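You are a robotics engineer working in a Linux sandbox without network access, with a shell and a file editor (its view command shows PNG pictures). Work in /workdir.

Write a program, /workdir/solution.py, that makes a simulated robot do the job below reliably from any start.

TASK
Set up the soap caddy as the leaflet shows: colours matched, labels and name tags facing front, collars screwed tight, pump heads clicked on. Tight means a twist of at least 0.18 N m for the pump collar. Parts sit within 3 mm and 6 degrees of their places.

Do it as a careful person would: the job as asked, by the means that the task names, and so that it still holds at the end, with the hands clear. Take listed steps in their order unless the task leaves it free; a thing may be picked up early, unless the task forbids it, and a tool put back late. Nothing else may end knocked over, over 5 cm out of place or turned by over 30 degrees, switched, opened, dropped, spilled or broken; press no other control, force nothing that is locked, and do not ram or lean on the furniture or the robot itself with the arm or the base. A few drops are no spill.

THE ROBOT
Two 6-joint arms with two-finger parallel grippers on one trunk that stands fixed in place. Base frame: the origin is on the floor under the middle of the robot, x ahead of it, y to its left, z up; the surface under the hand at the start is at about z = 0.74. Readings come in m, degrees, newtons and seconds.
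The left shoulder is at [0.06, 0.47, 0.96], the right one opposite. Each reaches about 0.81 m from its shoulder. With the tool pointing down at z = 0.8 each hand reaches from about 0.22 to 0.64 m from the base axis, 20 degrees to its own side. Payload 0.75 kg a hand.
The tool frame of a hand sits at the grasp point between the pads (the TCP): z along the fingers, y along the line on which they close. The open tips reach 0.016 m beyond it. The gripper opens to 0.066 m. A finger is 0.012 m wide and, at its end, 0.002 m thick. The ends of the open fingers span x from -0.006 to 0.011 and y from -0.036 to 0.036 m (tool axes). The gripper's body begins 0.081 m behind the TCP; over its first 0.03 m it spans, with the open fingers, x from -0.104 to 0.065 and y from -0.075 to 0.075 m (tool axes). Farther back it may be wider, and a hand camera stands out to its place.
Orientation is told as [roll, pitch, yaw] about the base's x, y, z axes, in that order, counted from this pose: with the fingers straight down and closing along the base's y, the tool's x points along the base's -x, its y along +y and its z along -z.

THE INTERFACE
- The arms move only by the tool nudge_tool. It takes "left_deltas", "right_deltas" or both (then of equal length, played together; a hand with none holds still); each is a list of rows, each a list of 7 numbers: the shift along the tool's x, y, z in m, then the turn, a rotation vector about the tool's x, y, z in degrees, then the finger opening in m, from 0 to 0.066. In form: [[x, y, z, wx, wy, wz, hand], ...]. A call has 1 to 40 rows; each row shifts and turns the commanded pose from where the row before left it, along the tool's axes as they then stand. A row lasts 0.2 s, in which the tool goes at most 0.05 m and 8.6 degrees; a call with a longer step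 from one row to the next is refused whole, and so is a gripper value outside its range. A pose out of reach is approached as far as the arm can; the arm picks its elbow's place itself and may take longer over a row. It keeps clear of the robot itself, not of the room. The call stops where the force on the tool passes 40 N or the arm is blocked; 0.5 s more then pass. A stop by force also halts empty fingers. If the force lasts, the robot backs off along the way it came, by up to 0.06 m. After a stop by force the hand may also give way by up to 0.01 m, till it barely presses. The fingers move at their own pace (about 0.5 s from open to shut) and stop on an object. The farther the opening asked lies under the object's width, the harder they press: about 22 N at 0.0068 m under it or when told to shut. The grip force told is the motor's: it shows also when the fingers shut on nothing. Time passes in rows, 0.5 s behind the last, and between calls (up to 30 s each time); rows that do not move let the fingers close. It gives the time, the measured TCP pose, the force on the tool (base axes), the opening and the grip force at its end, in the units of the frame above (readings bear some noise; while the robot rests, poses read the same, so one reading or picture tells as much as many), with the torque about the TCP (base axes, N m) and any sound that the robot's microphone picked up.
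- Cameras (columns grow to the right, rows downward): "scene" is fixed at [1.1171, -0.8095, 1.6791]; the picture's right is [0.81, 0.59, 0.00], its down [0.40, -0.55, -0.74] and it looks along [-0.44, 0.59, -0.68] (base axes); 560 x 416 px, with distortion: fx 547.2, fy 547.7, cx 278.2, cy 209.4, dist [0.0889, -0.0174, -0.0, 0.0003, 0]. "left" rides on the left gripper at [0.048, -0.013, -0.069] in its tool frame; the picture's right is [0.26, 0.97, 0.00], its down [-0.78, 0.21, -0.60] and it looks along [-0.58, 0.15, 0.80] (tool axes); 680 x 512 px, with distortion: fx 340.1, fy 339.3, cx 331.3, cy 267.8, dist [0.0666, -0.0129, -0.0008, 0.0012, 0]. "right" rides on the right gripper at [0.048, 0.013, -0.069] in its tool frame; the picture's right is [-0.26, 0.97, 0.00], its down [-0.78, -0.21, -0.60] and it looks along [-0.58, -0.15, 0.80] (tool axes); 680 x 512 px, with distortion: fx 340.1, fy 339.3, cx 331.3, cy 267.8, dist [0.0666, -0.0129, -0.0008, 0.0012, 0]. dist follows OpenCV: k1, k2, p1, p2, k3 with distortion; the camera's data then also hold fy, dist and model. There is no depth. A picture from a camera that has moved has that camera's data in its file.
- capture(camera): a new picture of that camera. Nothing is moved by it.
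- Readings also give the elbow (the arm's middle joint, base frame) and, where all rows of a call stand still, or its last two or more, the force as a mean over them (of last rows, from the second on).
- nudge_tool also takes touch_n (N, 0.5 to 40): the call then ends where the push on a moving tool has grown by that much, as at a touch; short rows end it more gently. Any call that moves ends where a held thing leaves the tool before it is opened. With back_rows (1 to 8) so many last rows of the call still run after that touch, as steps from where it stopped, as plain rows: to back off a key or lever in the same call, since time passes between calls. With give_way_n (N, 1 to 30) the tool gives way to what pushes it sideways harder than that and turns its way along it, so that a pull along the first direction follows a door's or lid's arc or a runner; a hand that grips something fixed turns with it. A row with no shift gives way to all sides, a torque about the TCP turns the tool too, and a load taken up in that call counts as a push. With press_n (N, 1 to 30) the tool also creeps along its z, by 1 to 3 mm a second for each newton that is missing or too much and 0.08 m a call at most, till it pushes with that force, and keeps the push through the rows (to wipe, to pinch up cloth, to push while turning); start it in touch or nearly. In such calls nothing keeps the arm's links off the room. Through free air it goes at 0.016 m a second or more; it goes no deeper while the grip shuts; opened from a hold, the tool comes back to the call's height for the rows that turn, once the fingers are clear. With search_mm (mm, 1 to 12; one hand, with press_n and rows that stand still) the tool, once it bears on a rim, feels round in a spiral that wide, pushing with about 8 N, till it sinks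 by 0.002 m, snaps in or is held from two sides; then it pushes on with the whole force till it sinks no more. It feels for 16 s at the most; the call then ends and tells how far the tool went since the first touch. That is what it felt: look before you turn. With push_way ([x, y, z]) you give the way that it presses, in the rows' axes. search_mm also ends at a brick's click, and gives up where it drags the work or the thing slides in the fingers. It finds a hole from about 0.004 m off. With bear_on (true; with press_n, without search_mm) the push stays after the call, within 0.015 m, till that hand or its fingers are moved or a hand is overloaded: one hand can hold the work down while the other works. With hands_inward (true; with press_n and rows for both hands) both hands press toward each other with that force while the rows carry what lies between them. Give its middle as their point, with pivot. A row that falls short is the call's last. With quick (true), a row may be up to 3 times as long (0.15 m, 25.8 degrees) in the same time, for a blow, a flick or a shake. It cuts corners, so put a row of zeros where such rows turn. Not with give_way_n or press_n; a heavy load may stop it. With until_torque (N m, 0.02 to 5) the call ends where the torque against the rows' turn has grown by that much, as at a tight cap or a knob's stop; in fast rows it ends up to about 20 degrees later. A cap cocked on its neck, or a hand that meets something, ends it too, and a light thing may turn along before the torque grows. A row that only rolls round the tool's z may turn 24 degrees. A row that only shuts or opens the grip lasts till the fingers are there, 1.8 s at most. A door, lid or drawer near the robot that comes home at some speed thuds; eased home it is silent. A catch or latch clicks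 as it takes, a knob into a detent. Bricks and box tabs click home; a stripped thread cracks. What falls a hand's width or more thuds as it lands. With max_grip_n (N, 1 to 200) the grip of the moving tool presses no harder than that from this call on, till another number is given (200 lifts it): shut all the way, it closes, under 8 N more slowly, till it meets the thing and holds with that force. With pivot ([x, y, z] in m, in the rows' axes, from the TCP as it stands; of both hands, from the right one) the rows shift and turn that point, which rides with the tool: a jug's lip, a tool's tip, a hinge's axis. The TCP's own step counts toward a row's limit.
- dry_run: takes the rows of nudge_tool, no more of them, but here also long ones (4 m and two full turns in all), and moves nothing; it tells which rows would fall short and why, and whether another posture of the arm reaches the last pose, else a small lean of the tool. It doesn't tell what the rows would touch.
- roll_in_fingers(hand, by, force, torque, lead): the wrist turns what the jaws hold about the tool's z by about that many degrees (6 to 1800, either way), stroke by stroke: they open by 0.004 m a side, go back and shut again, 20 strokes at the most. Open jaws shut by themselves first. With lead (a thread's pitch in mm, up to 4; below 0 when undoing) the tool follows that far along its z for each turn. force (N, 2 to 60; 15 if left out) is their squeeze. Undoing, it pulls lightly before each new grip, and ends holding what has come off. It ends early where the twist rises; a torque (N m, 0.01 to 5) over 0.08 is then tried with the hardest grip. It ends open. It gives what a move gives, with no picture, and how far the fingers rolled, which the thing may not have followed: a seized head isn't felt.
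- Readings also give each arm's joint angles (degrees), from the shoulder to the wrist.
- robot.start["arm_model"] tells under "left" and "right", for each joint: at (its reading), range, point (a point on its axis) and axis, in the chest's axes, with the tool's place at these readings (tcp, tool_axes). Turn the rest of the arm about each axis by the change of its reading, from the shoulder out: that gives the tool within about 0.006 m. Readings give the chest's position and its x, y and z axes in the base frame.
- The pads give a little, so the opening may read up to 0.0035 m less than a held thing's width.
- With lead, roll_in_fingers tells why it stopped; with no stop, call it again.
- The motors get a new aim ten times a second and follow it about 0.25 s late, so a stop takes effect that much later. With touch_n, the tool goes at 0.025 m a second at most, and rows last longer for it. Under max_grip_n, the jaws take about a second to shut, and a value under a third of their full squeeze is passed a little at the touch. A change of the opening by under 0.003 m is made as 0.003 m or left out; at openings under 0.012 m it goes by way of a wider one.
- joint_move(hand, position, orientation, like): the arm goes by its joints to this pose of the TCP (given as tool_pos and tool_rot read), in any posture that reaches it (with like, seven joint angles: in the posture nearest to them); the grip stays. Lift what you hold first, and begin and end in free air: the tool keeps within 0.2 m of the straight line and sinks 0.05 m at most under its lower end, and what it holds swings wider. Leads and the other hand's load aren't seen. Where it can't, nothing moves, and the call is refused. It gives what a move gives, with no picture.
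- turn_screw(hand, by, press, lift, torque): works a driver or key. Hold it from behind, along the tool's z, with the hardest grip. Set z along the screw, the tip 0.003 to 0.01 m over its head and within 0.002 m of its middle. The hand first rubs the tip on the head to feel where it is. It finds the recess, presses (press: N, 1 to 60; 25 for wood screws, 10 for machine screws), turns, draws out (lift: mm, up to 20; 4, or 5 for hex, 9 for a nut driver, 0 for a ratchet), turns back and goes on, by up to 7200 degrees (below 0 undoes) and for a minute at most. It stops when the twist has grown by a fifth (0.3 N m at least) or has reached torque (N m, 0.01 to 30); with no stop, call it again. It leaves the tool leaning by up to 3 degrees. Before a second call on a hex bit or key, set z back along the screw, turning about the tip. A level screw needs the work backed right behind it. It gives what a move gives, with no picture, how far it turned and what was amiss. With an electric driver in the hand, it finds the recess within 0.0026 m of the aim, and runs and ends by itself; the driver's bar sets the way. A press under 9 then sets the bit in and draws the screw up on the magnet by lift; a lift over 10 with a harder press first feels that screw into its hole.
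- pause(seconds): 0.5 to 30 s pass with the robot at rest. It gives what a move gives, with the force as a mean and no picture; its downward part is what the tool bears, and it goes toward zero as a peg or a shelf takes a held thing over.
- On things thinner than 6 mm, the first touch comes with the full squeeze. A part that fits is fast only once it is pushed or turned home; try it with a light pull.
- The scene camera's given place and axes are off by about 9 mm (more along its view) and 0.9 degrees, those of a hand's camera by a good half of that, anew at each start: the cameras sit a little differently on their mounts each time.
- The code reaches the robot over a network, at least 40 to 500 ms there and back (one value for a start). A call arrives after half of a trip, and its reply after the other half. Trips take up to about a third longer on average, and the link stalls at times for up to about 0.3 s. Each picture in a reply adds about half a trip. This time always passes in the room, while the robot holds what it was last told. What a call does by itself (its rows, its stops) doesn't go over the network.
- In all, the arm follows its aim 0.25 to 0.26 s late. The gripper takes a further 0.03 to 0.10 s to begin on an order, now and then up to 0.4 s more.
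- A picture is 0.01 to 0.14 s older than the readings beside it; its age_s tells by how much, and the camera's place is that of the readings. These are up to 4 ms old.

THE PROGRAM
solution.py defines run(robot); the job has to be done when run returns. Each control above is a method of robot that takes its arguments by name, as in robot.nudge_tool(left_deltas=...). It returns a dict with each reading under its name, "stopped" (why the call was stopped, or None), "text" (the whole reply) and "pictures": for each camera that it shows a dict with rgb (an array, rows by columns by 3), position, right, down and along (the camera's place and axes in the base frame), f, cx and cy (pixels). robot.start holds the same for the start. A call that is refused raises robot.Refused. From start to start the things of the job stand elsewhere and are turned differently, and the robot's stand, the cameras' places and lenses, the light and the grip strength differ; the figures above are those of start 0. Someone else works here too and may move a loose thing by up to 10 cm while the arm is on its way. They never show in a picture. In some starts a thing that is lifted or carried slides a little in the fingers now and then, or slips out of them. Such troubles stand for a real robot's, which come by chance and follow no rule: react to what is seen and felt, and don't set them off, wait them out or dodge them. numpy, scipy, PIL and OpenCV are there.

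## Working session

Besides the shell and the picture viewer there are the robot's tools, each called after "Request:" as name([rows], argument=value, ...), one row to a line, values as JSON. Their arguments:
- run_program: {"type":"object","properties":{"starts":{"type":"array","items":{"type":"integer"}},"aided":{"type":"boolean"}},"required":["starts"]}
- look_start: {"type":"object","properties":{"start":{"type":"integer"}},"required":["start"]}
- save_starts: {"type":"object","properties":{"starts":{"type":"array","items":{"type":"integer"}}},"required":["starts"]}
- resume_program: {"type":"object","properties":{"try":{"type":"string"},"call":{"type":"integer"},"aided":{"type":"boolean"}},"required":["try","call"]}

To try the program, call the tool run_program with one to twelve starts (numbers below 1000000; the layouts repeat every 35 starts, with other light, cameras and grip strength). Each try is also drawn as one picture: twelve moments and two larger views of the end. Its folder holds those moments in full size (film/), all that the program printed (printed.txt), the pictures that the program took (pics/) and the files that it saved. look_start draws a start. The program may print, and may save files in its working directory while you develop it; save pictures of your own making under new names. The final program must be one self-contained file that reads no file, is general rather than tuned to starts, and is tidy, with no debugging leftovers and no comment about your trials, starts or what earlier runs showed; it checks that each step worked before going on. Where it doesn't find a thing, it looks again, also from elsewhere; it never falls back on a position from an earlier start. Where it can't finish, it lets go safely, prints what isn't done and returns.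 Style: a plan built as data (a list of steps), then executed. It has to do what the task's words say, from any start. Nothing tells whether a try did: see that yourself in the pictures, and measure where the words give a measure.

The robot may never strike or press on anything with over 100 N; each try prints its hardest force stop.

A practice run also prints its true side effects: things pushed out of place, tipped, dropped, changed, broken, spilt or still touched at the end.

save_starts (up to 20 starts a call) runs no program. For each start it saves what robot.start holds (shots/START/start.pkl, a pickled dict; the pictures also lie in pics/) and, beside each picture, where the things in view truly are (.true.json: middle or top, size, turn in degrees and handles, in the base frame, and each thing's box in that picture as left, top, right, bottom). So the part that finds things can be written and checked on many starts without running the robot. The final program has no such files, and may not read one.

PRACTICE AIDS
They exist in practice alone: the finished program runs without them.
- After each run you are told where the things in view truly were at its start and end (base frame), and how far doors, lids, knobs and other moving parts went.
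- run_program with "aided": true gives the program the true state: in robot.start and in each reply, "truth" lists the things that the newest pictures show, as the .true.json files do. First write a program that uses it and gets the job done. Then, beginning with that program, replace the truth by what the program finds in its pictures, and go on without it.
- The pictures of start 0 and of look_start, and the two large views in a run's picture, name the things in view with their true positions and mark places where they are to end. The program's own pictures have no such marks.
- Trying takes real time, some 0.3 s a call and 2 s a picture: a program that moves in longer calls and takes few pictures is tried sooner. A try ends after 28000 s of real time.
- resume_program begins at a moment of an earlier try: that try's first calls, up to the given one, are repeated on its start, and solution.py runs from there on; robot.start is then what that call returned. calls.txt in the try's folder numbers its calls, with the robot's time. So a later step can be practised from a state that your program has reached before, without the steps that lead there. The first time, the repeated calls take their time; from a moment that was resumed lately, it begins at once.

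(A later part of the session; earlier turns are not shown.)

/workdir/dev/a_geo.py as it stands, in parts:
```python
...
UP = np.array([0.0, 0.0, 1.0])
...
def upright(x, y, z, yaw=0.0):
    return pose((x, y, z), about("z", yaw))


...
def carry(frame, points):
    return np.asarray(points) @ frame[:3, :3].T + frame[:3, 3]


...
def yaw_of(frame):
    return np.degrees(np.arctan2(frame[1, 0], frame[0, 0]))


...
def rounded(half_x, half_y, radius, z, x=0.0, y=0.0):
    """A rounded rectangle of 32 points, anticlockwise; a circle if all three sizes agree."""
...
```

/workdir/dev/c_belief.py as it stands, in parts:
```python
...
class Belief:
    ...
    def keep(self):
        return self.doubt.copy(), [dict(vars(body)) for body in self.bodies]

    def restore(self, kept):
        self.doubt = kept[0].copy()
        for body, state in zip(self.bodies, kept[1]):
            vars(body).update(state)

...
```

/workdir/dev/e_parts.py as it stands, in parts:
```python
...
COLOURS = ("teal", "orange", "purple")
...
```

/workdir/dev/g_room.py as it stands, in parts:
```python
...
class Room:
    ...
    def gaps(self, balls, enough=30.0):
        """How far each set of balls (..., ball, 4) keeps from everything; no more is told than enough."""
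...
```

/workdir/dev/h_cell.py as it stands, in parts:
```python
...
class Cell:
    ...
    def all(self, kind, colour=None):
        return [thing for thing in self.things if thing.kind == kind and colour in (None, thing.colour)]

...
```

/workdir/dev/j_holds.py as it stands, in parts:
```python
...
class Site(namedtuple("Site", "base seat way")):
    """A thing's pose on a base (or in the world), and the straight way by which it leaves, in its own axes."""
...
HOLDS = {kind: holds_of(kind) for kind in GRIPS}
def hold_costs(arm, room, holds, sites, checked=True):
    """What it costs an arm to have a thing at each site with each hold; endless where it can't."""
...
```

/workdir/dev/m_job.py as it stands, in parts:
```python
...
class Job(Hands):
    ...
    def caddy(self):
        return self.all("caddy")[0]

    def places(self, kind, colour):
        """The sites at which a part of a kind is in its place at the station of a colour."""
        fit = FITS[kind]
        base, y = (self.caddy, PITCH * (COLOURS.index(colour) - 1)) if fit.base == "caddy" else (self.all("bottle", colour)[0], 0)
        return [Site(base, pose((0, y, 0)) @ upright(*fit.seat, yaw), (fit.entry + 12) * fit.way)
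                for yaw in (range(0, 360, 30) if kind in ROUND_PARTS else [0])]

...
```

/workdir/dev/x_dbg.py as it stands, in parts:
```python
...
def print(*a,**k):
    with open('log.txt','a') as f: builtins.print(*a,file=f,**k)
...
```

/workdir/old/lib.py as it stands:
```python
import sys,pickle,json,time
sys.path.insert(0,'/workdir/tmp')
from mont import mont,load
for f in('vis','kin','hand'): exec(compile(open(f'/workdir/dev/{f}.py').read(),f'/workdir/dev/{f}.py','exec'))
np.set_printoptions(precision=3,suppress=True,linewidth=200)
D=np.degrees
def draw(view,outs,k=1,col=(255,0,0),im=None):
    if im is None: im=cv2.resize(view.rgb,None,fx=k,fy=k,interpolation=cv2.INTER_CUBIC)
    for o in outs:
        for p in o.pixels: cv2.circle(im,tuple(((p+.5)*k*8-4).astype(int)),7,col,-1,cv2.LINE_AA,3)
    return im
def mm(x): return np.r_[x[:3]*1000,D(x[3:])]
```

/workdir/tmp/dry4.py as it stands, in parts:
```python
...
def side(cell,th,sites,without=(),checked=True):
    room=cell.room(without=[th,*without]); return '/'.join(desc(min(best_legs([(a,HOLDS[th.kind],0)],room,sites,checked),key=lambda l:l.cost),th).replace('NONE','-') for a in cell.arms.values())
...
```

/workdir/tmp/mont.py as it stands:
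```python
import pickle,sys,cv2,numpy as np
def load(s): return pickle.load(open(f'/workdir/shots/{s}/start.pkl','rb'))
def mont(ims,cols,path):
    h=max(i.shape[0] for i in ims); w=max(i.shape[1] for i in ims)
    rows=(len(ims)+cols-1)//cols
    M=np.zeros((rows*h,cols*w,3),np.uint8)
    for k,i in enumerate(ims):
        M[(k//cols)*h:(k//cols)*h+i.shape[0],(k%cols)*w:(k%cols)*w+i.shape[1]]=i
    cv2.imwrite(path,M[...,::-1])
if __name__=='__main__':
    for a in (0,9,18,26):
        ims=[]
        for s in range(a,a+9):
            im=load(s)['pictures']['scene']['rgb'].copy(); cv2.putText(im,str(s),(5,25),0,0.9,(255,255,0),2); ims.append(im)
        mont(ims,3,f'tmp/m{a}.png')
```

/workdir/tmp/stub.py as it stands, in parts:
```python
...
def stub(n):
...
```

```bash
cd /workdir && cat dev/k_hands.py
```

```text
# ---------------------------------------------------------------------- taking things and putting them

def sliding(shift, turn):
    """The doubt, in the tool's axes, of a thing that may have slid between the pads."""
    return spread((shift, 0.1 * shift, shift), (0.3 * turn, turn, 0.3 * turn))


Fit = namedtuple("Fit", "base seat way entry lift sight corner lean", defaults=(None, None))
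FITS = {
    "tag": Fit("caddy", (SLOT_X, 0, 20), UP, 14, 28, 10, (2, 22), (3, 8)),
    "bottle": Fit("caddy", (POCKET_X, 0, 8), UP, 26, 40, 25, (23, 23), (7, 7)),
    "pump": Fit("bottle", (0, 0, 7.5), UP, 111.5, 125, 45),
    "collar": Fit("bottle", (0, 0, 115.7), UP, 35, 25, 0),
    "clip": Fit("bottle", (0, 0, 123.8), np.array([1.0, 0, 0]), 18, 25, 6),
    "head": Fit("bottle", (0, 0, 136.9), UP, 13.6, 25, 0),
}
CADDY_GYRATION = 68.0
COLLAR_HOME, THREAD_PITCH, FIRM_TWIST = 107.8, 3.175, 0.23
LEAN_IN = [(-3, -4, 4, 1), (-3, -4, -2.5, 1), (3.5, -4, -4, 1), (2.5, 3.5, -4.5, 1), (1.5, 2.5, -11, 0.2)]


class Hands(Finder):
    """What the arms do with any kind of thing."""

    def sighted(self, arm, thing):
        if self.look(arm).get(thing, 0) < 0.5:
            raise Trouble(f"the {thing} is not where it was")

    def locate(self, thing, arm):
        """Look at a thing from one side after another, ever less sure of its place, till it is made out."""
        middle, sights = carry(thing.frame, thing.shape.middle), []
        for attempt, arm in enumerate((arm, arm, arm.other, arm)):
            joints = self.viewpoint(arm, middle, 130 + thing.shape.radius, 65, sights[-1:], spare=thing.shape.radius)
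            if joints is not None:
                arm.opening = OPEN
                self.travel(arm, joints)
                if self.look(arm).get(thing, 0) > 0.65:
                    return
                sights.append(middle - arm.camera.frame[:3, 3])
                thing.loosen(flat(6 * (attempt + 1), 4 * (attempt + 1)))
        raise Trouble(f"the {thing} cannot be made out")

    def take(self, thing, leg):
        """Grip a thing and lift it out of where it stands."""
        arm, hold = leg.arm, leg.hold
        arm.opening = hold.opening
        self.travel(arm, arm.solve(raised(thing.frame @ hold.tool, HOVER))[0], [arm.solve(thing.frame @ hold.tool)[0]])
        self.sighted(arm, thing)
        arm.line(raised(thing.frame @ hold.tool, 12))
        self.sighted(arm, thing)
        arm.reach(thing.frame @ hold.tool, 1.2)
        self.look(arm)
        thing.attach(arm.tool)
        arm.grip(0)
        arm.held, arm.hold = thing, hold
        if abs(arm.width + 1 - hold.width) > 2.5:
            raise Trouble(f"the fingers did not get a proper hold of the {thing}")
        self.centre_in_fingers(arm)
        start = arm.frame
        arm.line(raised(start, 12), pace=6, free=False)
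        arm.line(raised(start, FITS[thing.kind].lift), pace=15, free=False)
        self.see_held(arm)

    def centre_in_fingers(self, arm):
        """Shut fingers have the thing midway between them, and square to their pads."""
        thing, point = arm.held, carry(arm.held.local, arm.hold.point)
        aslant = np.degrees(thing.local[1, 2])
        thing.loosen(spread((0.5, 0.5 + abs(point[1]), 0.5), (1 + abs(aslant), 1, 3)), arm.hold.point)
        rows = thing.rows_against(arm.tool, carry(thing.frame, arm.hold.point))
        self.belief.measure(np.array([rows[1], np.cross(thing.local[:3, 2], (0, 1, 0)) @ rows[3:]]),
                            -np.array([point[1], thing.local[1, 2]]), np.diag([0.2, 0.01]) ** 2)

    def see_held(self, arm):
        """Measure anew how a thing sits in the fingers, where it may have slid."""
        thing, shot = arm.held, self.shot(arm)
        self.fit(shot, [other for other in self.things if other is not thing])
        kept, fits = self.belief.keep(), []
        for shift, turn, penalty in ((0.5, 0.7, 0.0), (4, 5, 0.04), (8, 15, 0.08)):
            self.belief.restore(kept)
            thing.loosen(sliding(shift, turn), arm.hold.point)
            fits.append((self.fit_together(shot, [thing], 0.0)[thing] - penalty, self.belief.keep()))
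        match, best = max(fits, key=lambda fit: fit[0])
        self.belief.restore(best)
        dbg_shot(self, arm, shot, 'held', [round(f[0], 2) for f in fits], inhand(arm))
        if match < 0.3:
            raise Trouble(f"the {thing} cannot be made out in the fingers")

    def let_go(self, arm):
        """Take the load off, open the fingers and lift them clear."""
        arm.relax()
        arm.held.attach(None)
        arm.held = None
        print('      relaxed', yaws(self, arm.other))
        arm.grip(arm.hold.opening)
        print('      opened', yaws(self, arm.other))
        arm.line(raised(arm.frame, HOVER), pace=10)

    def watch(self, worker, point, later):
        """Bring the other arm's camera to look at a point from across the worker's own line of sight."""
        sight = point - (worker.shoulder.frame @ chain(later[0])[6] @ worker.camera.local)[:3, 3]
        joints = self.viewpoint(worker.other, point, 160, 25, [sight, sight * (1, 1, 0)], later, spare=45)
        path = None if joints is None else route(worker.other, self.room(worker.other), joints)
        if path:
            worker.other.opening = OPEN
            worker.other.follow(path, exact=False)
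        return bool(path)

    def tool_for(self, arm, base, seat, out, aside=(0, 0)):
        """The tool's pose at which the held thing is a way out of its seat, and aside of it."""
        way = FITS[arm.held.kind].way
        shift = out * way + aside[0] * np.cross((0, 1, 0), way) + (0, aside[1], 0)
        return base.frame @ pose(shift) @ seat @ inverse(arm.held.local)

    def way_out(self, thing, base, seat):
        """How far a thing is from its seat, along the way by which it goes in."""
        return ((inverse(base.frame) @ thing.frame)[:3, 3] - seat[:3, 3]) @ FITS[thing.kind].way

    def line_up(self, arm, base, seat):
        """Bring the held thing just before its seat, and measure how the two stand to each other."""
        fit = FITS[arm.held.kind]
        joints = arm.solve(np.array([self.tool_for(arm, base, seat, out) for out in (fit.entry + 8, 0)]))[0]
        hover = arm.solve(raised(self.tool_for(arm, base, seat, fit.entry + 8), 20))[0]
        self.travel(arm, hover, joints)
        self.see_held(arm)
        watched = self.watch(arm, carry(base.frame @ seat, fit.entry * fit.way + fit.sight * UP), joints)
        arm.line(self.tool_for(arm, base, seat, fit.entry + 8), pace=8)
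        self.look(arm)
        print('      own', rel(arm.held, base, seat), inhand(arm), err(self, arm.held))
        if watched:
            arm.held.loosen(sliding(1.5, 1.5) + spread(0.3, 0.7), arm.hold.point)
            self.look(arm.other)
            print('      obs', rel(arm.held, base, seat), inhand(arm), err(self, arm.held))

    def lean_in(self, arm, base, seat, attempt):
        """Dip one corner of the held thing into its opening, slide it against the walls and straighten it."""
        thing, fit = arm.held, FITS[arm.held.kind]
        options = []
        for signs in itertools.product((-1, 1), repeat=2):
            corner, tools = np.r_[np.multiply(signs, fit.corner), 0], []
            for x, y, out, lean in LEAN_IN:
                axes = spin(np.radians(lean * np.array([-signs[1] * fit.lean[1], signs[0] * fit.lean[0], 0])))
                place = corner + np.r_[np.multiply(signs, (x, y)), fit.entry + out]
                tools.append(base.frame @ seat @ pose(place, axes) @ pose(-corner) @ inverse(thing.local))
            joints, costs = arm.solve(np.array(tools))
            gap = self.room(arm, without=[base]).gaps(arm.balls(joints), enough=8.0).min()
            options.append((costs.max() - 0.5 * gap, tools))
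        options.sort(key=lambda option: option[0])
        options = [tools for cost, tools in options if cost <= options[0][0] + 1.5]
        first, *others = options[attempt % len(options)]
        arm.line(first, pace=6)
        arm.glide(*others)
        print('      lean', rel(thing, base, seat))

    def push_home(self, arm, base, seat):
        """Lower the held thing into its seat, and press lightly."""
        arm.line(self.tool_for(arm, base, seat, 0), pace=6, free=False)
        arm.press(self.tool_for(arm, base, seat, 0), -2.5 * UP, arm.held.local[:3, 3])

    def slide_on(self, arm, base, seat):
        """Slide the held clip round the stem, a little too far as the bottle yields, and lay it on the collar."""
        arm.line(raised(self.tool_for(arm, base, seat, FITS["clip"].entry + 3), 2), pace=4)
        arm.line(raised(self.tool_for(arm, base, seat, -5), 2), pace=5, free=False)
        print('      slid', rel(arm.held, base, seat), state(arm))
        arm.glide(raised(self.tool_for(arm, base, seat, -1.5), 0.5))

    def snap_on(self, arm, base, seat):
        """Press the held head onto the spigot, harder and harder till it snaps."""
        head, entry = arm.held, FITS["head"].entry
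        arm.reach(self.tool_for(arm, base, seat, entry + 3), 1.0, head.local[:3, 3])
        print('      reach', rel(head, base, seat))
        arm.line(self.tool_for(arm, base, seat, entry - 4), pace=4, free=False)
        print('      down', rel(head, base, seat))
        aside = np.zeros(2)
        for force in (3, 6, 9, 12, 15, 18, 20):
            out = self.way_out(head, base, seat)
            if force > 6 and out > entry - 2.5:
                break
            aside -= (inverse(base.frame) @ head.frame)[:2, 3]
            arm.press(self.tool_for(arm, base, seat, max(out - 3, 0), aside), -force * UP, head.local[:3, 3])
            print('      press', force, rel(head, base, seat), state(arm), yaws(self, arm.other))
            if "snap" in arm.reply["text"]:
                head.snapped = True
                return

    def insert(self, arm, base, seat):
        """Put the held thing into its seat, and see that it is there."""
        thing, fit = arm.held, FITS[arm.held.kind]
        way = base.frame[:3, :3] @ fit.way
        for attempt in range(4):
            self.line_up(arm, base, seat)
            if fit.corner:
                self.lean_in(arm, base, seat, attempt)
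            if not fit.corner or self.way_out(thing, base, seat) < fit.entry - 5:
                {"clip": self.slide_on, "head": self.snap_on}.get(thing.kind, self.push_home)(arm, base, seat)
                if thing.snapped:
                    return
                self.see_held(arm)
                print('      home', rel(thing, base, seat), state(arm))
                if self.way_out(thing, base, seat) < (1 if thing.kind == "head" else 3):
                    return
            arm.line(pose((fit.entry + 10 - self.way_out(thing, base, seat)) * way) @ arm.frame, pace=6, free=False)
        raise Trouble(f"the {thing} does not go into its place")

    def set_down(self, arm, site):
        """Stand the held thing on an open surface."""
        thing = arm.held
        self.travel(arm, arm.solve(raised(site.frame, 25) @ inverse(thing.local))[0])
        self.see_held(arm)
        arm.line(raised(site.frame, 6) @ inverse(thing.local), pace=6)
        arm.glide(raised(site.frame, -2.5) @ inverse(thing.local))
        place = upright(*thing.frame[:2, 3], site.frame[2, 3], yaw_of(thing.frame))
        self.let_go(arm)
        thing.put(None, place, flat(1.5, 2))
        self.sighted(arm, thing)

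    def tighten(self, collar):
        """Screw a collar down stroke by stroke. Near its end the turn goes in small steps, till the twist is firm."""
        bottle = collar.parent
        arm, stroke = plan_stroke(self.arms.values(), self.room(without=[collar]), carry(bottle.frame, COLLAR_HOME * UP))
        if arm is None:
            raise Trouble("no arm can turn the collar")
        print('   stroke', arm.side, len(stroke), 180 - tilt_of(stroke[0]))
        sinking = THREAD_PITCH * STROKE_STEP / 360

        def path(lower=0.0):
            return list(arm.solve(np.array([pose(collar.frame[:3, 3] - lower * (0.5 + k * sinking) * UP) @ tool
                                            for k, tool in enumerate(stroke)]))[0])

        arm.opening = STROKE_OPENING
        self.travel(arm, arm.solve(pose(collar.frame[:3, 3] + HOVER * UP) @ stroke[0])[0], later=path())
        self.sighted(arm, collar)
        arm.line(pose(collar.frame[:3, 3]) @ stroke[0], pace=8)
        idle, steps_left, is_tight = [], (collar.local[2, 3] - COLLAR_HOME) / sinking, False
        while not is_tight and steps_left > -60:
            self.sighted(arm, collar)
            turn, done = path(lower=1.0), 0
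            arm.grip(0)
            while abs(arm.width + 1 - HOLDS["collar"][0].width) < 2.5 and done < len(turn) - 1 and not is_tight:
                count = int(np.clip(steps_left - 7, 1, len(turn) - 1 - done))
                arm.follow(turn[done + 1:done + count + 1], free=False, start=turn[done])
                done, steps_left = done + count, steps_left - count
                is_tight = arm.twist() > FIRM_TWIST + np.clip(np.median(idle or [0.1]), 0.02, 0.1)
                idle.append(arm.twist())
            arm.relax()
            arm.grip(STROKE_OPENING)
            collar.local[2, 3] = COLLAR_HOME + max(steps_left, 0) * sinking
            if not done:
                break
            if not is_tight:
                arm.follow(path()[done::-1])
        arm.line(raised(arm.frame, HOVER), pace=10)
        collar.loosen(spread((0.1, 0.1, 2), 0))
        self.sighted(arm, collar)
        print('   tightened', is_tight, round(steps_left), np.array(idle), rel(collar, bottle), err(self, collar))
        if not is_tight or collar.local[2, 3] > COLLAR_HOME + 3:
            raise Trouble("the collar is not tight")

    def pulls(self, caddy, target):
        """Ways to pull the caddy toward a pose with shut fingers in a pocket, the best first. Each is a hold,
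        the way to the pocket's wall, the pull, and the step that it gives, all in the caddy's axes."""
        wanted = step_between(np.eye(4), inverse(caddy.frame) @ target)[[0, 1, 5]] * [1, 1, CADDY_GYRATION]
        blades = np.vstack([np.linspace(*solid, 60).reshape(-1, 3) for solid in fingers(0, [BLADE]).solids])
        options = []
        for hold in HOLDS["caddy"]:
            pocket = np.array([POCKET_X, PITCH * round(hold.point[1] / PITCH)])
            inside = carry(hold.tool, blades)
            inside = inside[inside[:, 2] < CADDY_TOP, :2] - pocket
            if np.abs(inside).max() > POCKET_HALF - 2.5 or tilt_of(hold.tool) < 131:
                continue
            x, y = hold.point[:2]
            for _ in range(3):
                effect = np.linalg.pinv([[1, 0, -y / CADDY_GYRATION], [0, 1, x / CADDY_GYRATION]])
                pull = np.linalg.lstsq(effect, wanted, rcond=None)[0]
                ways = np.sign(pull) * (np.abs(unit(pull)) > 0.4)
                x, y = np.where(ways, pocket + POCKET_HALF * ways, hold.point[:2])
            slack = ways * (POCKET_HALF - (inside * ways).max(0))
            options.append((size(wanted - effect @ pull) + 4 * hold.cost, hold, np.r_[slack, 0], np.r_[pull, 0],
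                            effect @ pull / [1, 1, CADDY_GYRATION]))
        return sorted(options, key=lambda option: option[0])

    def drag(self, caddy, target):
        """Give the caddy one pull toward a pose."""
        room, best = self.room(without=[caddy]), (np.inf,)
        for left_over, hold, slack, pull, step in self.pulls(caddy, target):
            if left_over > best[0]:
                break
            site = Site(caddy, np.eye(4), slack + pull)
            leg = best_legs([(arm, [hold], 0) for arm in self.arms.values()], room, [site])[0]
            if left_over + 3 * leg.cost < best[0]:
                best = (left_over + 3 * leg.cost, leg.arm, hold, slack, pull, step)
        if not np.isfinite(best[0]):
            raise Trouble("the caddy is out of reach")
        _, arm, hold, slack, pull, (x, y, turn) = best
        arm.opening = 0.0
        self.travel(arm, arm.solve(raised(caddy.frame @ hold.tool, HOVER))[0])
        self.sighted(arm, caddy)
        arm.line(caddy.frame @ hold.tool, pace=10)
        arm.line(caddy.frame @ pose(slack) @ hold.tool, pace=6, free=False)
        arm.shove(caddy.frame @ pose(slack + pull) @ hold.tool, FINGERTIP)
        arm.relax()
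        back = pose(-0.6 * caddy.frame[:3, :3] @ slack) @ arm.frame
        arm.line(back, raised(back, HOVER), pace=10)
        caddy.local = caddy.local @ upright(x, y, 0, np.degrees(turn))
        print('   drag', arm.side, hold.point, slack, pull, 'predicted', mm(step_between(target, caddy.frame)))
        caddy.loosen(flat(4 + 0.1 * size(pull), 2 + 0.06 * size(pull)))
        self.locate(caddy, arm)
```

```bash
cd /workdir && cat dev/x_dbg.py exp/e32.py; cat tmp/stub.py tmp/dry.py tmp/dry3.py tmp/dry4.py; ls exp
```

```text
import pickle, time, os, sys
np.set_printoptions(precision=2,suppress=True,linewidth=220)
D=np.degrees
import builtins
def print(*a,**k):
    with open('log.txt','a') as f: builtins.print(*a,file=f,**k)
def mm(x): return np.r_[x[:3],D(x[3:])]
NPIC=[0]; LOOKS=[]
def overlay(shot,things,name,k=1):
    im=shot.view.rgb.copy()
    for t in things:
        if getattr(t,'lost',False) or not shot.may_show(t): continue
        for p in shot.outline(t,spacing=5.).pixels: cv2.circle(im,tuple((p*8).astype(int)),5,(255,0,0) if getattr(t,'colour',0)!='orange' else (0,0,255),-1,cv2.LINE_AA,3)
    NPIC[0]+=1; cv2.putText(im,f'{NPIC[0]} {name}',(5,20),0,.6,(255,255,0),2)
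    cv2.imwrite(f'o{NPIC[0]:03d}.jpg',im[...,::-1],[1,92])
_note=Arm.note; LOG=[]
_aim_at=Arm.aim_at
def aim_at(self,aim): self._abs=aim.copy(); _aim_at(self,aim)
Arm.aim_at=aim_at
def save_log(): pickle.dump(LOG,open('log.pkl','wb'))
def note(self,reply):
    _note(self,reply); LOG.append((self.side,self.joints,np.array(reply[self.side+'_ft_force']),np.array(reply[self.side+'_moment']),getattr(self,'_abs',None),self.ways.copy(),str(self.held),reply['time'])); self._abs=None
    extra=[l for l in reply['text'].split('\n') if not l.startswith(('left_','right_','time','chest','right joints','left joints','stops so far'))]
    if extra: print('      !',reply['time'],extra)
Arm.note=note
def state(a): s=a.side; r=a.reply; return f"t={r['time']} F={np.array(r[s+'_ft_force'])} M={np.array(r[s+'_moment'])} w={a.width:.1f}/{r[s+'_finger_force']}"
def kit_of(truth):
    b=np.mean([t['centre'] for t in truth if t['name']=='square pump bottle'],0)*1000; p=np.mean([t['centre'] for t in truth if t['name']=='dip tube pump'],0)*1000
    d=p-b; yaw=np.arctan2(d[1],d[0])-np.arctan2(580,-22); R=spin([0,0,yaw]); o=b+R@[40,290,0]; o[2]=740
    return pose(o,R)
def dbg_survey(cell,shots):
    for sh in shots: overlay(sh,cell.things,'survey')
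_look=Cell.look
def look(cell,arm,name=None,things=None):
    name=name or sys._getframe(1).f_code.co_name
    t=time.process_time(); before=arm.frame; m=_look(cell,arm,things)
    print('   look',NPIC[0]+1,name,'tool',mm(step_between(before,arm.frame)),arm.side[0],' '.join(f'{k}:{v:.2f}' for k,v in m.items() if v<.5 or k in(arm.held,arm.other.held) or k.kind=='caddy' or (name=='survey' and k.kind in('tray','rack','leaflet'))),f'{time.process_time()-t:.1f}s')
    overlay(cell.last_shot,cell.things,name); back=inverse(arm.camera.frame)
    LOOKS.append(dict(n=NPIC[0],call=cell.robot.r_calls(),side=arm.side,width=arm.width,tool=back@arm.frame,cam=arm.camera.frame,things=[(t.kind,t.colour,back@t.frame,m.get(t),t is arm.held) for t in cell.things])); pickle.dump(LOOKS[-1],open('looks.pkl','ab')); return m
Cell.look=lambda cell,arm,things=None: look(cell,arm,sys._getframe(1).f_code.co_name,things)
def save_state(cell,name):
    r=cell.robot; cell.robot=None; cell.last_shot=None
    for a in cell.arms.values(): a.robot=None; a.reply={k:v for k,v in a.reply.items() if k!='pictures'}
    import copy
    pickle.dump(dump(cell),open(name+'.pkl','wb')); cell.robot=r
    for a in cell.arms.values(): a.robot=r
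    print('SAVED',name,'call',r.calls)
def dump(cell):
    import io
    class P(pickle.Pickler):
        def persistent_id(self,o):
            if isinstance(o,type) and globals().get(o.__name__) is o and o.__module__==Cell.__module__: return ('class',o.__name__)
            if isinstance(o,Shape):
                for k,v in SHAPES.items():
                    if v is o: return ('shape',k)
    f=io.BytesIO(); P(f).dump(cell); return f.getvalue()
def load_state(path,robot):
    import io
    class U(pickle.Unpickler):
        def persistent_load(self,p): return globals()[p[1]] if p[0]=='class' else SHAPES[p[1]]
    cell=U(io.BytesIO(pickle.load(open(path,'rb')))).load(); cell.robot=robot
    for a in cell.arms.values(): a.robot=robot; a.other=cell.arms['left' if a.side=='right' else 'right']
    return cell
class Counted:
    def __init__(s,r): s.r=r; s.calls=0; s.start=r.start; s.Refused=r.Refused
    def r_calls(s): return s.calls
    def __getattr__(s,n):
        f=getattr(s.r,n)
        def g(**k):
            s.calls+=1; r=f(**k)
            if r.get('truth') and 'pictures' in r and r['pictures']: s.truth=r['truth']
            return r
        return g
def sweep(cell,arm,T): cell.travel(arm,arm.solve(T)[0])
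def rel(a,b,T=np.eye(4)): return mm(step_between(T,inverse(b.frame)@a.frame))
def see(cell,a,P,d,rise,az=None,name='see',**k):
    q=cell.viewpoint(a,np.array(P,float),d,rise,[] if az is None else [about('z',az)[:,1]],**k); cell.travel(a,q); return look(cell,a,name)
def calib(cell):
    for a,g in((cell.arms['right'],-1),(cell.arms['left'],1)):
        a.relax()
        see(cell,a,(50,g*290,10),330,70,spare=140); see(cell,a,(60,g*260,10),260,55,90,spare=140); see(cell,a,(30,g*40,30),260,55); see(cell,a,(20,g*290,30),260,60,0,spare=140)

def desc(leg,t):
    z=-(t.frame@leg.hold.tool)[:3,2]; return f"{leg.arm.side} lean {D(np.arccos(min(z[2],1))):.0f} az {D(np.arctan2(z[1],z[0]))%360:.0f} {'up' if leg.hold.tool[2,0]>0 else 'down'} w{leg.hold.width} cost {leg.cost:.2f}"
def inhand(a): return rel(a.held,a.tool,inverse(a.hold.tool))
NAME=dict(tag='name tag',bottle='square pump bottle',pump='dip tube pump',collar='pump collar',head='press-on pump head',clip='lock clip')
MID=dict(tag=(0,0,18),bottle=(0,0,59.5),pump=(0,0,71.5),collar=(0,0,8),head=(13.3,0,10.5),clip=(6.7,0,6))
def err(cell,t):
    c=[(carry(inverse(cell.K),1000*np.array(u['centre']))-carry(t.frame,MID[t.kind]),u) for u in getattr(cell.robot,'truth',[]) if u['name']==NAME[t.kind]]
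    if not c: return 'no truth'
    e,u=min(c,key=lambda x:size(x[0])); return f"truth-belief {e}"
def dbg_shot(cell,arm,shot,name,*a):
    overlay(shot,cell.things,name); print('   look',NPIC[0],name,*a)
def put_in(cell,t,c):
    leg=cell.fetch(t,cell.places(t.kind,c)); cell.deposit(leg.arm,leg.site)
def tr(cell,*ts):
    out=[]
    for t in ts:
        c=[carry(inverse(cell.K),1000*np.array(u['centre'])) for u in cell.robot.truth if u['name']==NAME[t.kind]]
        out.append(f"{t.kind} {min(c,key=lambda x:size(x-carry(t.frame,MID[t.kind]))).round(1) if c else None}")
    return ' '.join(out)
def yaws(cell,arm):
    if not YAWS: return ''
    cell.robot.capture(camera='scene'); out=[]
    for u in cell.robot.truth:
        p=carry(inverse(cell.K),1000*np.array(u['centre']))
        if p[2]>70 and abs(p[1])<120: out.append(f"{u['name'].split()[-1][:2]}{p[1]:.0f}:{u['yaw']:.0f}")
    return ' '.join(sorted(out))
YAWS=False
def run(robot):
    robot=Counted(robot); t=time.process_time()
    cell=Job(robot,find_kit(robot.start['pictures']['scene'])); cell.K=kit_of(robot.start['truth']); robot.truth=robot.start['truth']
    for a in cell.arms.values(): a.relax()
    try: cell.find_lost()
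    except Trouble as e: print('TROUBLE',e)
    robot.truth=robot.start['truth']
    for th in cell.things:
        if th.kind!='holder': print('RES',th,th.lost,th.frame[:3,3].round(1),round(yaw_of(th.frame),1),err(cell,th) if th.kind in NAME else '')
    print('cpu',time.process_time()-t)
    save_state(cell,'s0')
from lib import *
def desc(leg,t):
    if leg.arm is None: return 'NONE'
    z=-(t.frame@leg.hold.tool)[:3,2]; return f"{leg.arm.side[0]}{D(np.arccos(min(z[2],1))):.0f}{'u' if leg.hold.tool[2,0]>0 else 'd'}:{leg.cost:.1f}"
class Stub:
    def __init__(s,n): s.start=pickle.load(open(f'/workdir/shots/{n}/start.pkl','rb'))
def stub(n):
    tr=json.load(open(f'/workdir/shots/{n}/pics/000_scene.true.json'))['things']
    b=np.mean([t['centre'] for t in tr if t['name']=='square pump bottle'],0)*1000; p=np.mean([t['centre'] for t in tr if t['name']=='dip tube pump'],0)*1000
    d=p-b; yaw=np.arctan2(d[1],d[0])-np.arctan2(580,-22); o=b+spin([0,0,yaw])@[40,290,0]; o[2]=740; K=pose(o,spin([0,0,yaw]))
    cell=Job(Stub(n),K); cell.K=K
    def put(t,T): t.put(None,T,spread(0,0)); t.lost=False
    put(cell.all('caddy')[0],upright(30,0,0))
    for i,(k,yw,hy) in enumerate(zip((-1,0,1),(4,8,-6),(15,-10,0))):
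        for kind,x,cols,a in(('bottle',-40,('purple','teal','orange'),yw),('tag',55,('orange','purple','teal'),0),('clip',130.3,('teal','orange','purple'),0)):
            put(cell.all(kind,cols[i])[0],upright(x,-290+k*85,4,a))
        put(cell.all('holder')[i],upright(55,-290+k*85,4)); put(cell.all('collar')[i],upright(35,290+k*85,4)); put(cell.all('head')[i],upright(115,290+k*85,4,hy))
    for kind,name,mid in(('collar','pump collar',0),('head','press-on pump head',13.3)):
        for t,u in zip(cell.all(kind),[u for u in tr if u['name']==name]):
            c=carry(inverse(K),1000*np.array(u['centre'])); a=u['yaw']-90-D(yaw); near=min(cell.all(kind),key=lambda t:size(t.frame[:2,3]-c[:2])); put(near,upright(c[0],c[1],4,a)@pose((-mid,0,0)))
    cell.belief.doubt*=1e-4
    return cell
from stub import *
OPS=[(k,c) for k in('tag','bottle') for c in COLOURS[::-1]]+[(k,c) for k in('pump','collar','clip','head') for c in COLOURS]
for n in map(int,sys.argv[1].split(',')):
  cell=stub(n); print('layout',n,cell.K[:2,3].round())
  for xy in sys.argv[2:]:
    x,y=map(float,xy.split(',')); kept=cell.belief.keep(); cell.caddy.local=upright(x,y,0); out=[]; ts=Counter()
    for kind,c in OPS:
        t0=time.time(); goals=cell.places(kind,c); th=cell.all(kind,c)[0] if kind in('tag','bottle','clip') else cell.all(kind)[COLOURS.index(c)]
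        leg=cell.first_leg(th,goals); out.append(('| '+kind[:2]+' ' if len(ts)<=OPS.index((kind,c))//3 else '')+desc(leg,th)+('*' if leg.arm and not any(leg.site is g for g in goals) else ''))
        th.put(goals[0].base,goals[0].seat.copy(),spread(0,0)); ts[kind]+=time.time()-t0
        if kind=='collar':
            t0=time.time(); a,st=plan_stroke(cell.arms.values(),cell.room(without=[th]),carry(th.parent.frame,COLLAR_HOME*UP)); out[-1]+=f'({len(st) if a else 0})'; ts['collar']+=time.time()-t0
    print(xy,' '.join(out),'T',[round(v,1) for v in ts.values()]); cell.belief.restore(kept)
from stub import *
def poses(cell,yaws):
    room=cell.room(without=[cell.caddy]); rim=np.c_[rounded(45.2,112.2,1,8)[::8],np.zeros(4)]; rim=np.vstack([np.linspace(a,b,12) for a,b in zip(rim,np.roll(rim,1,0))])[:,:3]
    out=[]
    for yaw in yaws:
        for y in range(-36,37,18):
            ok=[x for x in range(-48,49,3) if room.gaps(np.c_[carry(upright(x,y,0,yaw),rim),np.zeros(len(rim))][None])[0]>3.9]
            if ok: out+=[(x,y,yaw) for x in (ok[0],ok[0]+24,ok[0]+48)]
    return out
def dry(cell,ops):
    kept=cell.belief.keep(); out=[]; tot=0
    for kind,c in ops:
        goals=cell.places(kind,c); th=cell.all(kind,c)[0] if kind in('tag','bottle','clip') else cell.all(kind)[COLOURS.index(c)]
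        leg=cell.first_leg(th,goals); out.append(desc(leg,th)+('*' if leg.arm and not any(leg.site is g for g in goals) else '')); tot+=min(leg.cost,100)
        th.put(goals[0].base,goals[0].seat.copy(),spread(0,0))
    cell.belief.restore(kept); return tot,' '.join(out)
if __name__=='__main__':
  for n in map(int,sys.argv[1].split(',')):
    cell=stub(n); print('layout',n,cell.K[:2,3].round())
    for gone in((),('orange',)):
        for c in gone: cell.all('bottle',c)[0].local=upright(-130,-330,0)
        for yaw in(0,-15,-30,-45,15,30):
            R=[]
            for p in poses(cell,[yaw]):
                cell.caddy.local=upright(p[0],p[1],0,p[2]); R.append((*dry(cell,[('tag',c) for c in COLOURS[::-1]]),p))
            R.sort()
            if R and (R[0][0]<100 or yaw==0): print('  ',gone,sum(r[0]<100 for r in R),'/',len(R),round(R[0][0],1),*R[0][1:])
from dry3 import *
def side(cell,th,sites,without=(),checked=True):
    room=cell.room(without=[th,*without]); return '/'.join(desc(min(best_legs([(a,HOLDS[th.kind],0)],room,sites,checked),key=lambda l:l.cost),th).replace('NONE','-') for a in cell.arms.values())
for n in map(int,sys.argv[1].split(',')):
    cell=stub(n); print('layout',n,cell.K[:2,3].round())
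    for p in poses(cell,[0,-20,-45,-70])[::3]:
        if p[1] in(-36,0,36):
            cell.caddy.local=upright(p[0],p[1],0,p[2]); t=cell.all('tag')[0]; s=cell.places('tag','teal')
            print(' ',p,s[0].frame[:2,3].round(),'teal slot',side(cell,t,s),'| no bottles',side(cell,t,s,cell.all('bottle')),'| no leaflet',side(cell,t,s,cell.all('leaflet')),'| free',side(cell,t,s,(),False))
e10.py
e11.py
e12.py
e13.py
e14.py
e15.py
e16.py
e17.py
e18.py
e19.py
e20.py
e21.py
e22.py
e23.py
e24.py
e25.py
e26.py
e27.py
e28.py
e29.py
e30.py
e31.py
e32.py
e5.py
e6.py
e7.py
e8.py
e9.py
```

```bash
cd /workdir && ls shots/8/pics && cat tmp/lib.py && python3 -c "
import cv2
a=cv2.imread('shots/8/pics/000_scene.png'); b=cv2.imread('shots/30/pics/000_scene.png')
import numpy as np
cv2.imwrite('tmp/a.png',cv2.resize(np.hstack([a,b]),None,fx=1.6,fy=1.6))"
```

```text
000_left.json
000_left.png
000_left.true.json
000_right.json
000_right.png
000_right.true.json
000_scene.json
000_scene.png
000_scene.true.json
import sys,pickle,json,time,glob
sys.path.insert(0,'/workdir/tmp')
from mont import mont,load
for f in sorted(glob.glob('/workdir/dev/[a-w]_*.py')): exec(compile(open(f).read(),f,'exec'))
np.set_printoptions(precision=3,suppress=True,linewidth=200)
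D=np.degrees
def draw(view,outs,k=1,col=(255,0,0),im=None):
    if im is None: im=cv2.resize(view.rgb,None,fx=k,fy=k,interpolation=cv2.INTER_CUBIC)
    for o in outs:
        for p in o.pixels: cv2.circle(im,tuple(((p+.5)*k*8-4).astype(int)),7,col,-1,cv2.LINE_AA,3)
    return im
def mm(x): return np.r_[x[:3],D(x[3:])]
```

View /workdir/tmp/a.png

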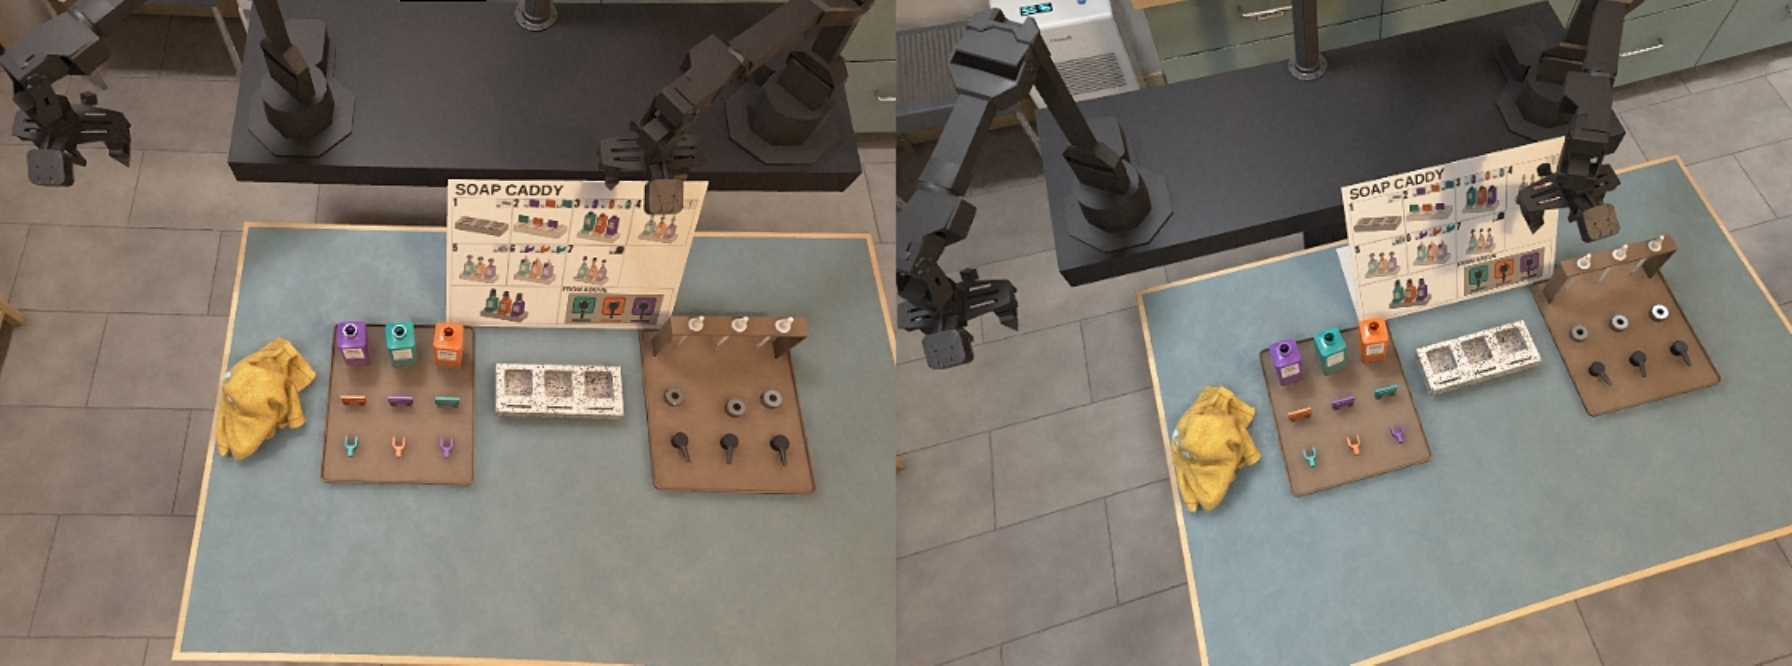

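```bash
cd /workdir/tmp && cat > dry5.py <<'E'
from stub import *
def table(cell,th,site,without=()):
    room=cell.room(without=[th,*without]); H=HOLDS['tag']; out=[]
    for a in cell.arms.values():
        kin=hold_costs(a,room,H,[site],False)[0].reshape(4,13,2); col=hold_costs(a,room,H,[site])[0].reshape(4,13,2)
        s=a.side[0]+': '
        for i,name in enumerate(('e0','e180','f90','f270')):
            if np.isfinite(kin[i]).any(): s+=name+' '+'/'.join(''.join('.' if not np.isfinite(kin[i,l,c]) else 'x' if not np.isfinite(col[i,l,c]) else str(min(9,int(col[i,l,c]))) for l in range(13)) for c in(0,1))+'  '
        out.append(s)
    return ' | '.join(out)
if __name__=='__main__':
  for n in map(int,sys.argv[1].split(',')):
    cell=stub(n); print('layout',n,cell.K[:2,3].round())
    for c in COLOURS:
        t=cell.all('tag',c)[0]; print('src',c[:4],table(cell,t,Site(None,t.frame,28*UP)))
    for p in((-45,-38),(-45,0),(-45,38)):
        cell.caddy.local=upright(*p,0)
        for c in COLOURS: print(p,c[:4],table(cell,t,cell.places('tag',c)[0]))
E
python3 dry5.py 8,30
```

```text
layout 8 [569.  39.]
src teal r: e180 ...xxxxxxxxxx/...xxxxxxxxxx   | l: 
src oran r: e0 1............/0............  e180 0xxxxxxxxxxx./1xxxxxxxxxxxx  f90 000........../001..........  f270 000xxxxxxx.../000xxxxxxx...   | l: 
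src purp r: e180 .xxxxxxxxxxxx/.xxxxxxxxxxxx  f270 ..1000xxxx.../..00xxxxxx...   | l: 
(-45, -38) teal r: e180 ...0xxxxxxxxx/...xxxxxxxxxx  f270 ....xxxxxxxxx/....xxxxxxxxx   | l: 
(-45, -38) oran r: e180 ........xxxx./.......xxxxx.   | l: e180 ........xxxx./.......xxxxx.  f90 .........1.../.........1...  
(-45, -38) purp r:  | l: e180 ...xxxxxxxxxx/...xxxxxxxxxx  f90 ....000000xxx/....000000xxx  
(-45, 0) teal r: e180 .....xxxxxxxx/.....xxxxxxxx  f270 ......xxxxxx./......xxxxxx.   | l: 
(-45, 0) oran r:  | l: e180 .....xxxxxxxx/....xxxxxxxxx  f90 .....20000xxx/.....1000xxxx  
(-45, 0) purp r:  | l: e180 ..0000xxxxxxx/.x0xxxxxxxxxx  f90 ..00000000xxx/..000000xxxxx  
(-45, 38) teal r: e180 ........xxxx./........xxx..   | l: e180 .......xxxxx./.......xxxxx.  f90 ........11x../........xxx..  
(-45, 38) oran r:  | l: e180 ...xxxxxxxxxx/...xxxxxxxxxx  f90 ....000000xxx/...1000000xxx  
(-45, 38) purp r:  | l: e0 0............/.............  e180 .0000xxxxxxxx/000xxxxxxxxxx  f90 000000xxxxxxx/0000xxxxxxxxx  f270 0............/0............  
layout 30 [517. 146.]
src teal r: e180 ....xxxxxxxxx/....xxxxxxxxx  f270 .....1xxxxxx./.....xxxxxxx.   | l: 
src oran r: e0 001........../00...........  e180 0xxxxxxxxxxxx/0xxxxxxxxxxxx  f90 0000........./0001.........  f270 000xxxxxxxxxx/000xxxxxxxxxx   | l: 
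src purp r: e180 .xxxxxxxxxxxx/.xxxxxxxxxxxx  f270 .00000xxxxxxx/.000xxxxxxxxx   | l: 
(-45, -38) teal r: e180 ........xxx../........xx...  f270 ......xxxxxxx/.....xxxxxxxx   | l: e180 ..x000xxxxxxx/..xxxxxxxxxxx  f90 ..xxx00000xxx/..xxx000xxxxx  
(-45, -38) oran r:  | l: e0 xx.........../xx...........  e180 x0000000xxxxx/x00xxxxxxxxxx  f90 x000000000xxx/x000000000xxx  f270 xx.........../xx...........  
(-45, -38) purp r:  | l: e0 00xx........./00xx.........  e180 00000000xxxxx/000xxxxxxxxxx  f90 0000000000xxx/0000000000xxx  f270 000xxx......./000xx........  
(-45, 0) teal r: f270 .........xxx./.........xx..   | l: e0 x............/.............  e180 .x00000xxxxxx/xx0xxxxxxxxxx  f90 .xx0000000xxx/xx000000xxxxx  f270 x............/.............  
(-45, 0) oran r:  | l: e0 0xx........../0xx..........  e180 00000000xxxxx/000xxxxxxxxxx  f90 0000000000xxx/000000000xxxx  f270 00xx........./00xx.........  
(-45, 0) purp r:  | l: e0 000xx......../000xx........  e180 00000000xxxxx/000xxxxxxxxxx  f90 0000000000xxx/00000000xxxxx  f270 00000xx....../00000xx......  
(-45, 38) teal r:  | l: e0 0x.........../xx...........  e180 x0000000xxxxx/000xxxxxxxxxx  f90 x000000000xxx/00000000xxxxx  f270 0x.........../xx...........  
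(-45, 38) oran r:  | l: e0 00xx........./00xx.........  e180 00000000xxxxx/000xxxxxxxxxx  f90 0000000000xxx/0000000000xxx  f270 0000xx......./000xxx.......  
(-45, 38) purp r:  | l: e0 0000xx......./000xx........  e180 00000xxxxxxx./000xxxxxxxxxx  f90 000000xxxxxxx/0000xxxxxxxxx  f270 000000xxx..../000000xxx....  
```

```bash
cd /workdir/tmp && cat > dry6.py <<'E'
from stub import *
H=HOLDS['tag']
def name(a,k): return f"{a[0]}{('e0','e180','f90','f270')[k//26]}:{6*(k%26//2)}{'du'[k%2]}"
def poses(cell,yaws):
    room=cell.room(without=[cell.caddy]); rim=rounded(45.2,112.2,1,8)[::8]; rim=np.vstack([np.linspace(a,b,12) for a,b in zip(rim,np.roll(rim,1,0))])
    out=[]
    for yaw in yaws:
        G=[(x,y) for y in range(-108,109,18) for x in range(-48,73,6)]
        g=room.gaps(np.array([np.c_[carry(upright(x,y,0,yaw),rim),np.zeros(len(rim))] for x,y in G]))
        ok=[p for p,v in zip(G,g) if v>3.9]
        for y in sorted({p[1] for p in ok}):
            x=min(p[0] for p in ok if p[1]==y); out+=[(x+d,y,yaw) for d in(0,18)]
    return out
def best(a,b):
    r=[((a[s]+b[s]).min(),name(s,(a[s]+b[s]).argmin())) for s in a]; return min(r)
for n in map(int,sys.argv[1].split(',')):
    cell=stub(n); print('layout',n,cell.K[:2,3].round(),round(yaw_of(cell.K),1))
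    for label,moved in(('stay',()),('orange',('orange',)),('all',COLOURS)):
        kept=cell.belief.keep()
        for c in moved: cell.all('bottle',c)[0].local=upright(-135,{'orange':-270,'teal':-340,'purple':-410}[c],0)
        src={}
        for c in COLOURS:
            t=cell.all('tag',c)[0]; room=cell.room(without=[t]); src[c]={s:hold_costs(a,room,H,[Site(None,t.frame,28*UP)])[0] for s,a in cell.arms.items()}
        R={}
        for p in poses(cell,range(0,-91,-15)):
            cell.caddy.local=upright(p[0],p[1],0,p[2]); room=cell.room(); sites=[cell.places('tag',c)[0] for c in COLOURS]
            C={s:hold_costs(a,room,H,sites) for s,a in cell.arms.items()}; slot={c:{s:C[s][i] for s in C} for i,c in enumerate(COLOURS)}
            tot=0; txt=[]
            for i,c in enumerate(COLOURS):
                o=[best(src[c],slot[c])]
                for v in COLOURS[:i]:
                    a,b=best(src[c],slot[v]),best(slot[v],slot[c]); o.append((a[0]+b[0]+2,a[1]+'>'+v[0]+'>'+b[1]))
                v,t=min(o); tot+=min(v,100); txt.append(t if v<100 else '-')
            R.setdefault(p[2],[]).append((round(tot,1),p,' '.join(txt)))
        allr=sorted(sum(R.values(),[])); print('  ',label,{y:sum(r[0]<100 for r in v) for y,v in R.items()},*allr[0])
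        cell.belief.restore(kept)
E
time python3 dry6.py 8,19,31,33,22,28,30,32
```

```text
layout 8 [569.  39.] 0.5
   stay {0: 0, -15: 0, -30: 0, -45: 0, -60: 0, -75: 0, -90: np.int64(0)} 203.4 (24, -90, -90) - rf270:12d>t>rf270:24d -
   orange {0: np.int64(0), -15: np.int64(0), -30: 0, -45: 0, -60: np.int64(0), -75: np.int64(0), -90: np.int64(0)} 200.3 (0, -108, -15) re180:24u - -
   all {0: np.int64(0), -15: np.int64(0), -30: 0, -45: 0, -60: np.int64(0), -75: np.int64(0), -90: np.int64(0)} 103.2 (-18, -108, -15) re180:24d re180:18d>t>rf270:30u -
layout 19 [566.  43.] -0.0
   stay {0: 0, -15: 0, -30: 0, -45: 0, -60: 0, -75: 0, -90: np.int64(0)} 203.3 (24, -90, -90) - rf270:12d>t>rf270:24d -
   orange {0: np.int64(0), -15: np.int64(0), -30: 0, -45: 0, -60: np.int64(0), -75: np.int64(0), -90: np.int64(0)} 105.9 (-18, -108, -15) re180:24d - rf270:30d>o>rf270:54d
   all {0: np.int64(0), -15: np.int64(1), -30: np.int64(0), -45: np.int64(0), -60: np.int64(0), -75: np.int64(0), -90: np.int64(0)} 8.0 (-18, -108, -15) re180:24d rf270:12u>t>rf270:30u re180:12u>t>rf270:54d
layout 31 [571.  27.] 1.9
   stay {0: 0, -15: 0, -30: 0, -45: 0, -60: 0, -75: 0, -90: np.int64(0)} 203.5 (24, -90, -90) - rf270:12d>t>rf270:24d -
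   orange {0: np.int64(0), -15: np.int64(0), -30: 0, -45: 0, -60: np.int64(0), -75: np.int64(0), -90: np.int64(0)} 200.3 (0, -108, -15) re180:24u - -
   all {0: np.int64(0), -15: np.int64(0), -30: 0, -45: 0, -60: np.int64(0), -75: np.int64(0), -90: np.int64(0)} 103.2 (-18, -108, -15) re180:24d re180:18d>t>rf270:30u -
layout 33 [570.  35.] 0.0
   stay {0: 0, -15: 0, -30: 0, -45: 0, -60: 0, -75: np.int64(0), -90: np.int64(0)} 203.2 (24, -90, -90) - rf270:12d>t>rf270:24d -
   orange {0: np.int64(0), -15: np.int64(0), -30: 0, -45: 0, -60: np.int64(0), -75: np.int64(0), -90: np.int64(0)} 105.8 (-18, -108, -15) re180:24d - rf270:30d>o>rf270:54d
   all {0: np.int64(0), -15: np.int64(1), -30: np.int64(0), -45: np.int64(0), -60: np.int64(0), -75: np.int64(0), -90: np.int64(0)} 7.9 (-18, -108, -15) re180:24d rf270:12u>t>rf270:30u re180:12u>t>rf270:54d
layout 22 [522. 140.] -0.2
   stay {0: 0, -15: 0, -30: 0, -45: 0, -60: np.int64(0), -75: 0, -90: 0} 205.5 (30, -18, -60) - - rf270:30d>t>le180:48d
   orange {0: 0, -15: np.int64(0), -30: np.int64(0), -45: np.int64(0), -60: np.int64(0), -75: 0, -90: 0} 200.8 (-18, -108, -15) re180:30d - -
   all {0: np.int64(0), -15: np.int64(3), -30: np.int64(0), -45: np.int64(0), -60: np.int64(0), -75: np.int64(0), -90: 0} 7.7 (-18, -108, -15) re180:36d rf270:12u>t>rf270:36u rf270:42d>o>le180:30d
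layout 28 [529. 124.] 1.5
   stay {0: 0, -15: 0, -30: 0, -45: np.int64(0), -60: np.int64(0), -75: 0, -90: 0} 204.4 (30, -18, -60) - - rf270:30d>t>le180:42d
   orange {0: np.int64(0), -15: np.int64(0), -30: np.int64(0), -45: np.int64(0), -60: np.int64(0), -75: 0, -90: 0} 200.7 (-18, -108, -15) re180:30d - -
   all {0: np.int64(0), -15: np.int64(1), -30: np.int64(0), -45: np.int64(0), -60: np.int64(0), -75: 0, -90: 0} 8.7 (-18, -90, -15) re180:36d re180:30d>t>rf270:42u rf270:42d>o>le180:36d
layout 30 [517. 146.] -1.2
   stay {0: 0, -15: 0, -30: 0, -45: 0, -60: np.int64(0), -75: np.int64(0), -90: np.int64(0)} 109.3 (30, -18, -60) rf270:30d - rf270:30d>t>le180:48d
   orange {0: np.int64(0), -15: np.int64(0), -30: np.int64(0), -45: np.int64(0), -60: np.int64(0), -75: np.int64(0), -90: np.int64(0)} 105.0 (24, -36, -45) rf270:30d - rf270:30d>t>le180:30d
   all {0: np.int64(0), -15: np.int64(3), -30: np.int64(0), -45: np.int64(0), -60: np.int64(0), -75: np.int64(0), -90: np.int64(0)} 7.4 (-18, -108, -15) re180:36d rf270:12u>t>rf270:36u rf270:36d>o>le180:24u
layout 32 [518. 128.] 0.6
   stay {0: 0, -15: 0, -30: 0, -45: np.int64(0), -60: np.int64(0), -75: np.int64(0), -90: np.int64(0)} 106.4 (24, 0, -45) rf270:30d - rf270:30d>t>le180:24d
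   orange {0: np.int64(0), -15: np.int64(0), -30: np.int64(0), -45: np.int64(0), -60: np.int64(0), -75: np.int64(0), -90: np.int64(0)} 104.4 (-18, -108, -15) re180:30d - rf270:30d>o>le180:36d
   all {0: np.int64(0), -15: np.int64(3), -30: np.int64(0), -45: np.int64(0), -60: np.int64(0), -75: np.int64(0), -90: np.int64(0)} 7.1 (-18, -108, -15) re180:30d rf270:12u>t>rf270:36u rf270:36d>o>le180:36d
real	0m37.582s
user	0m33.884s
sys	0m1.827s
```

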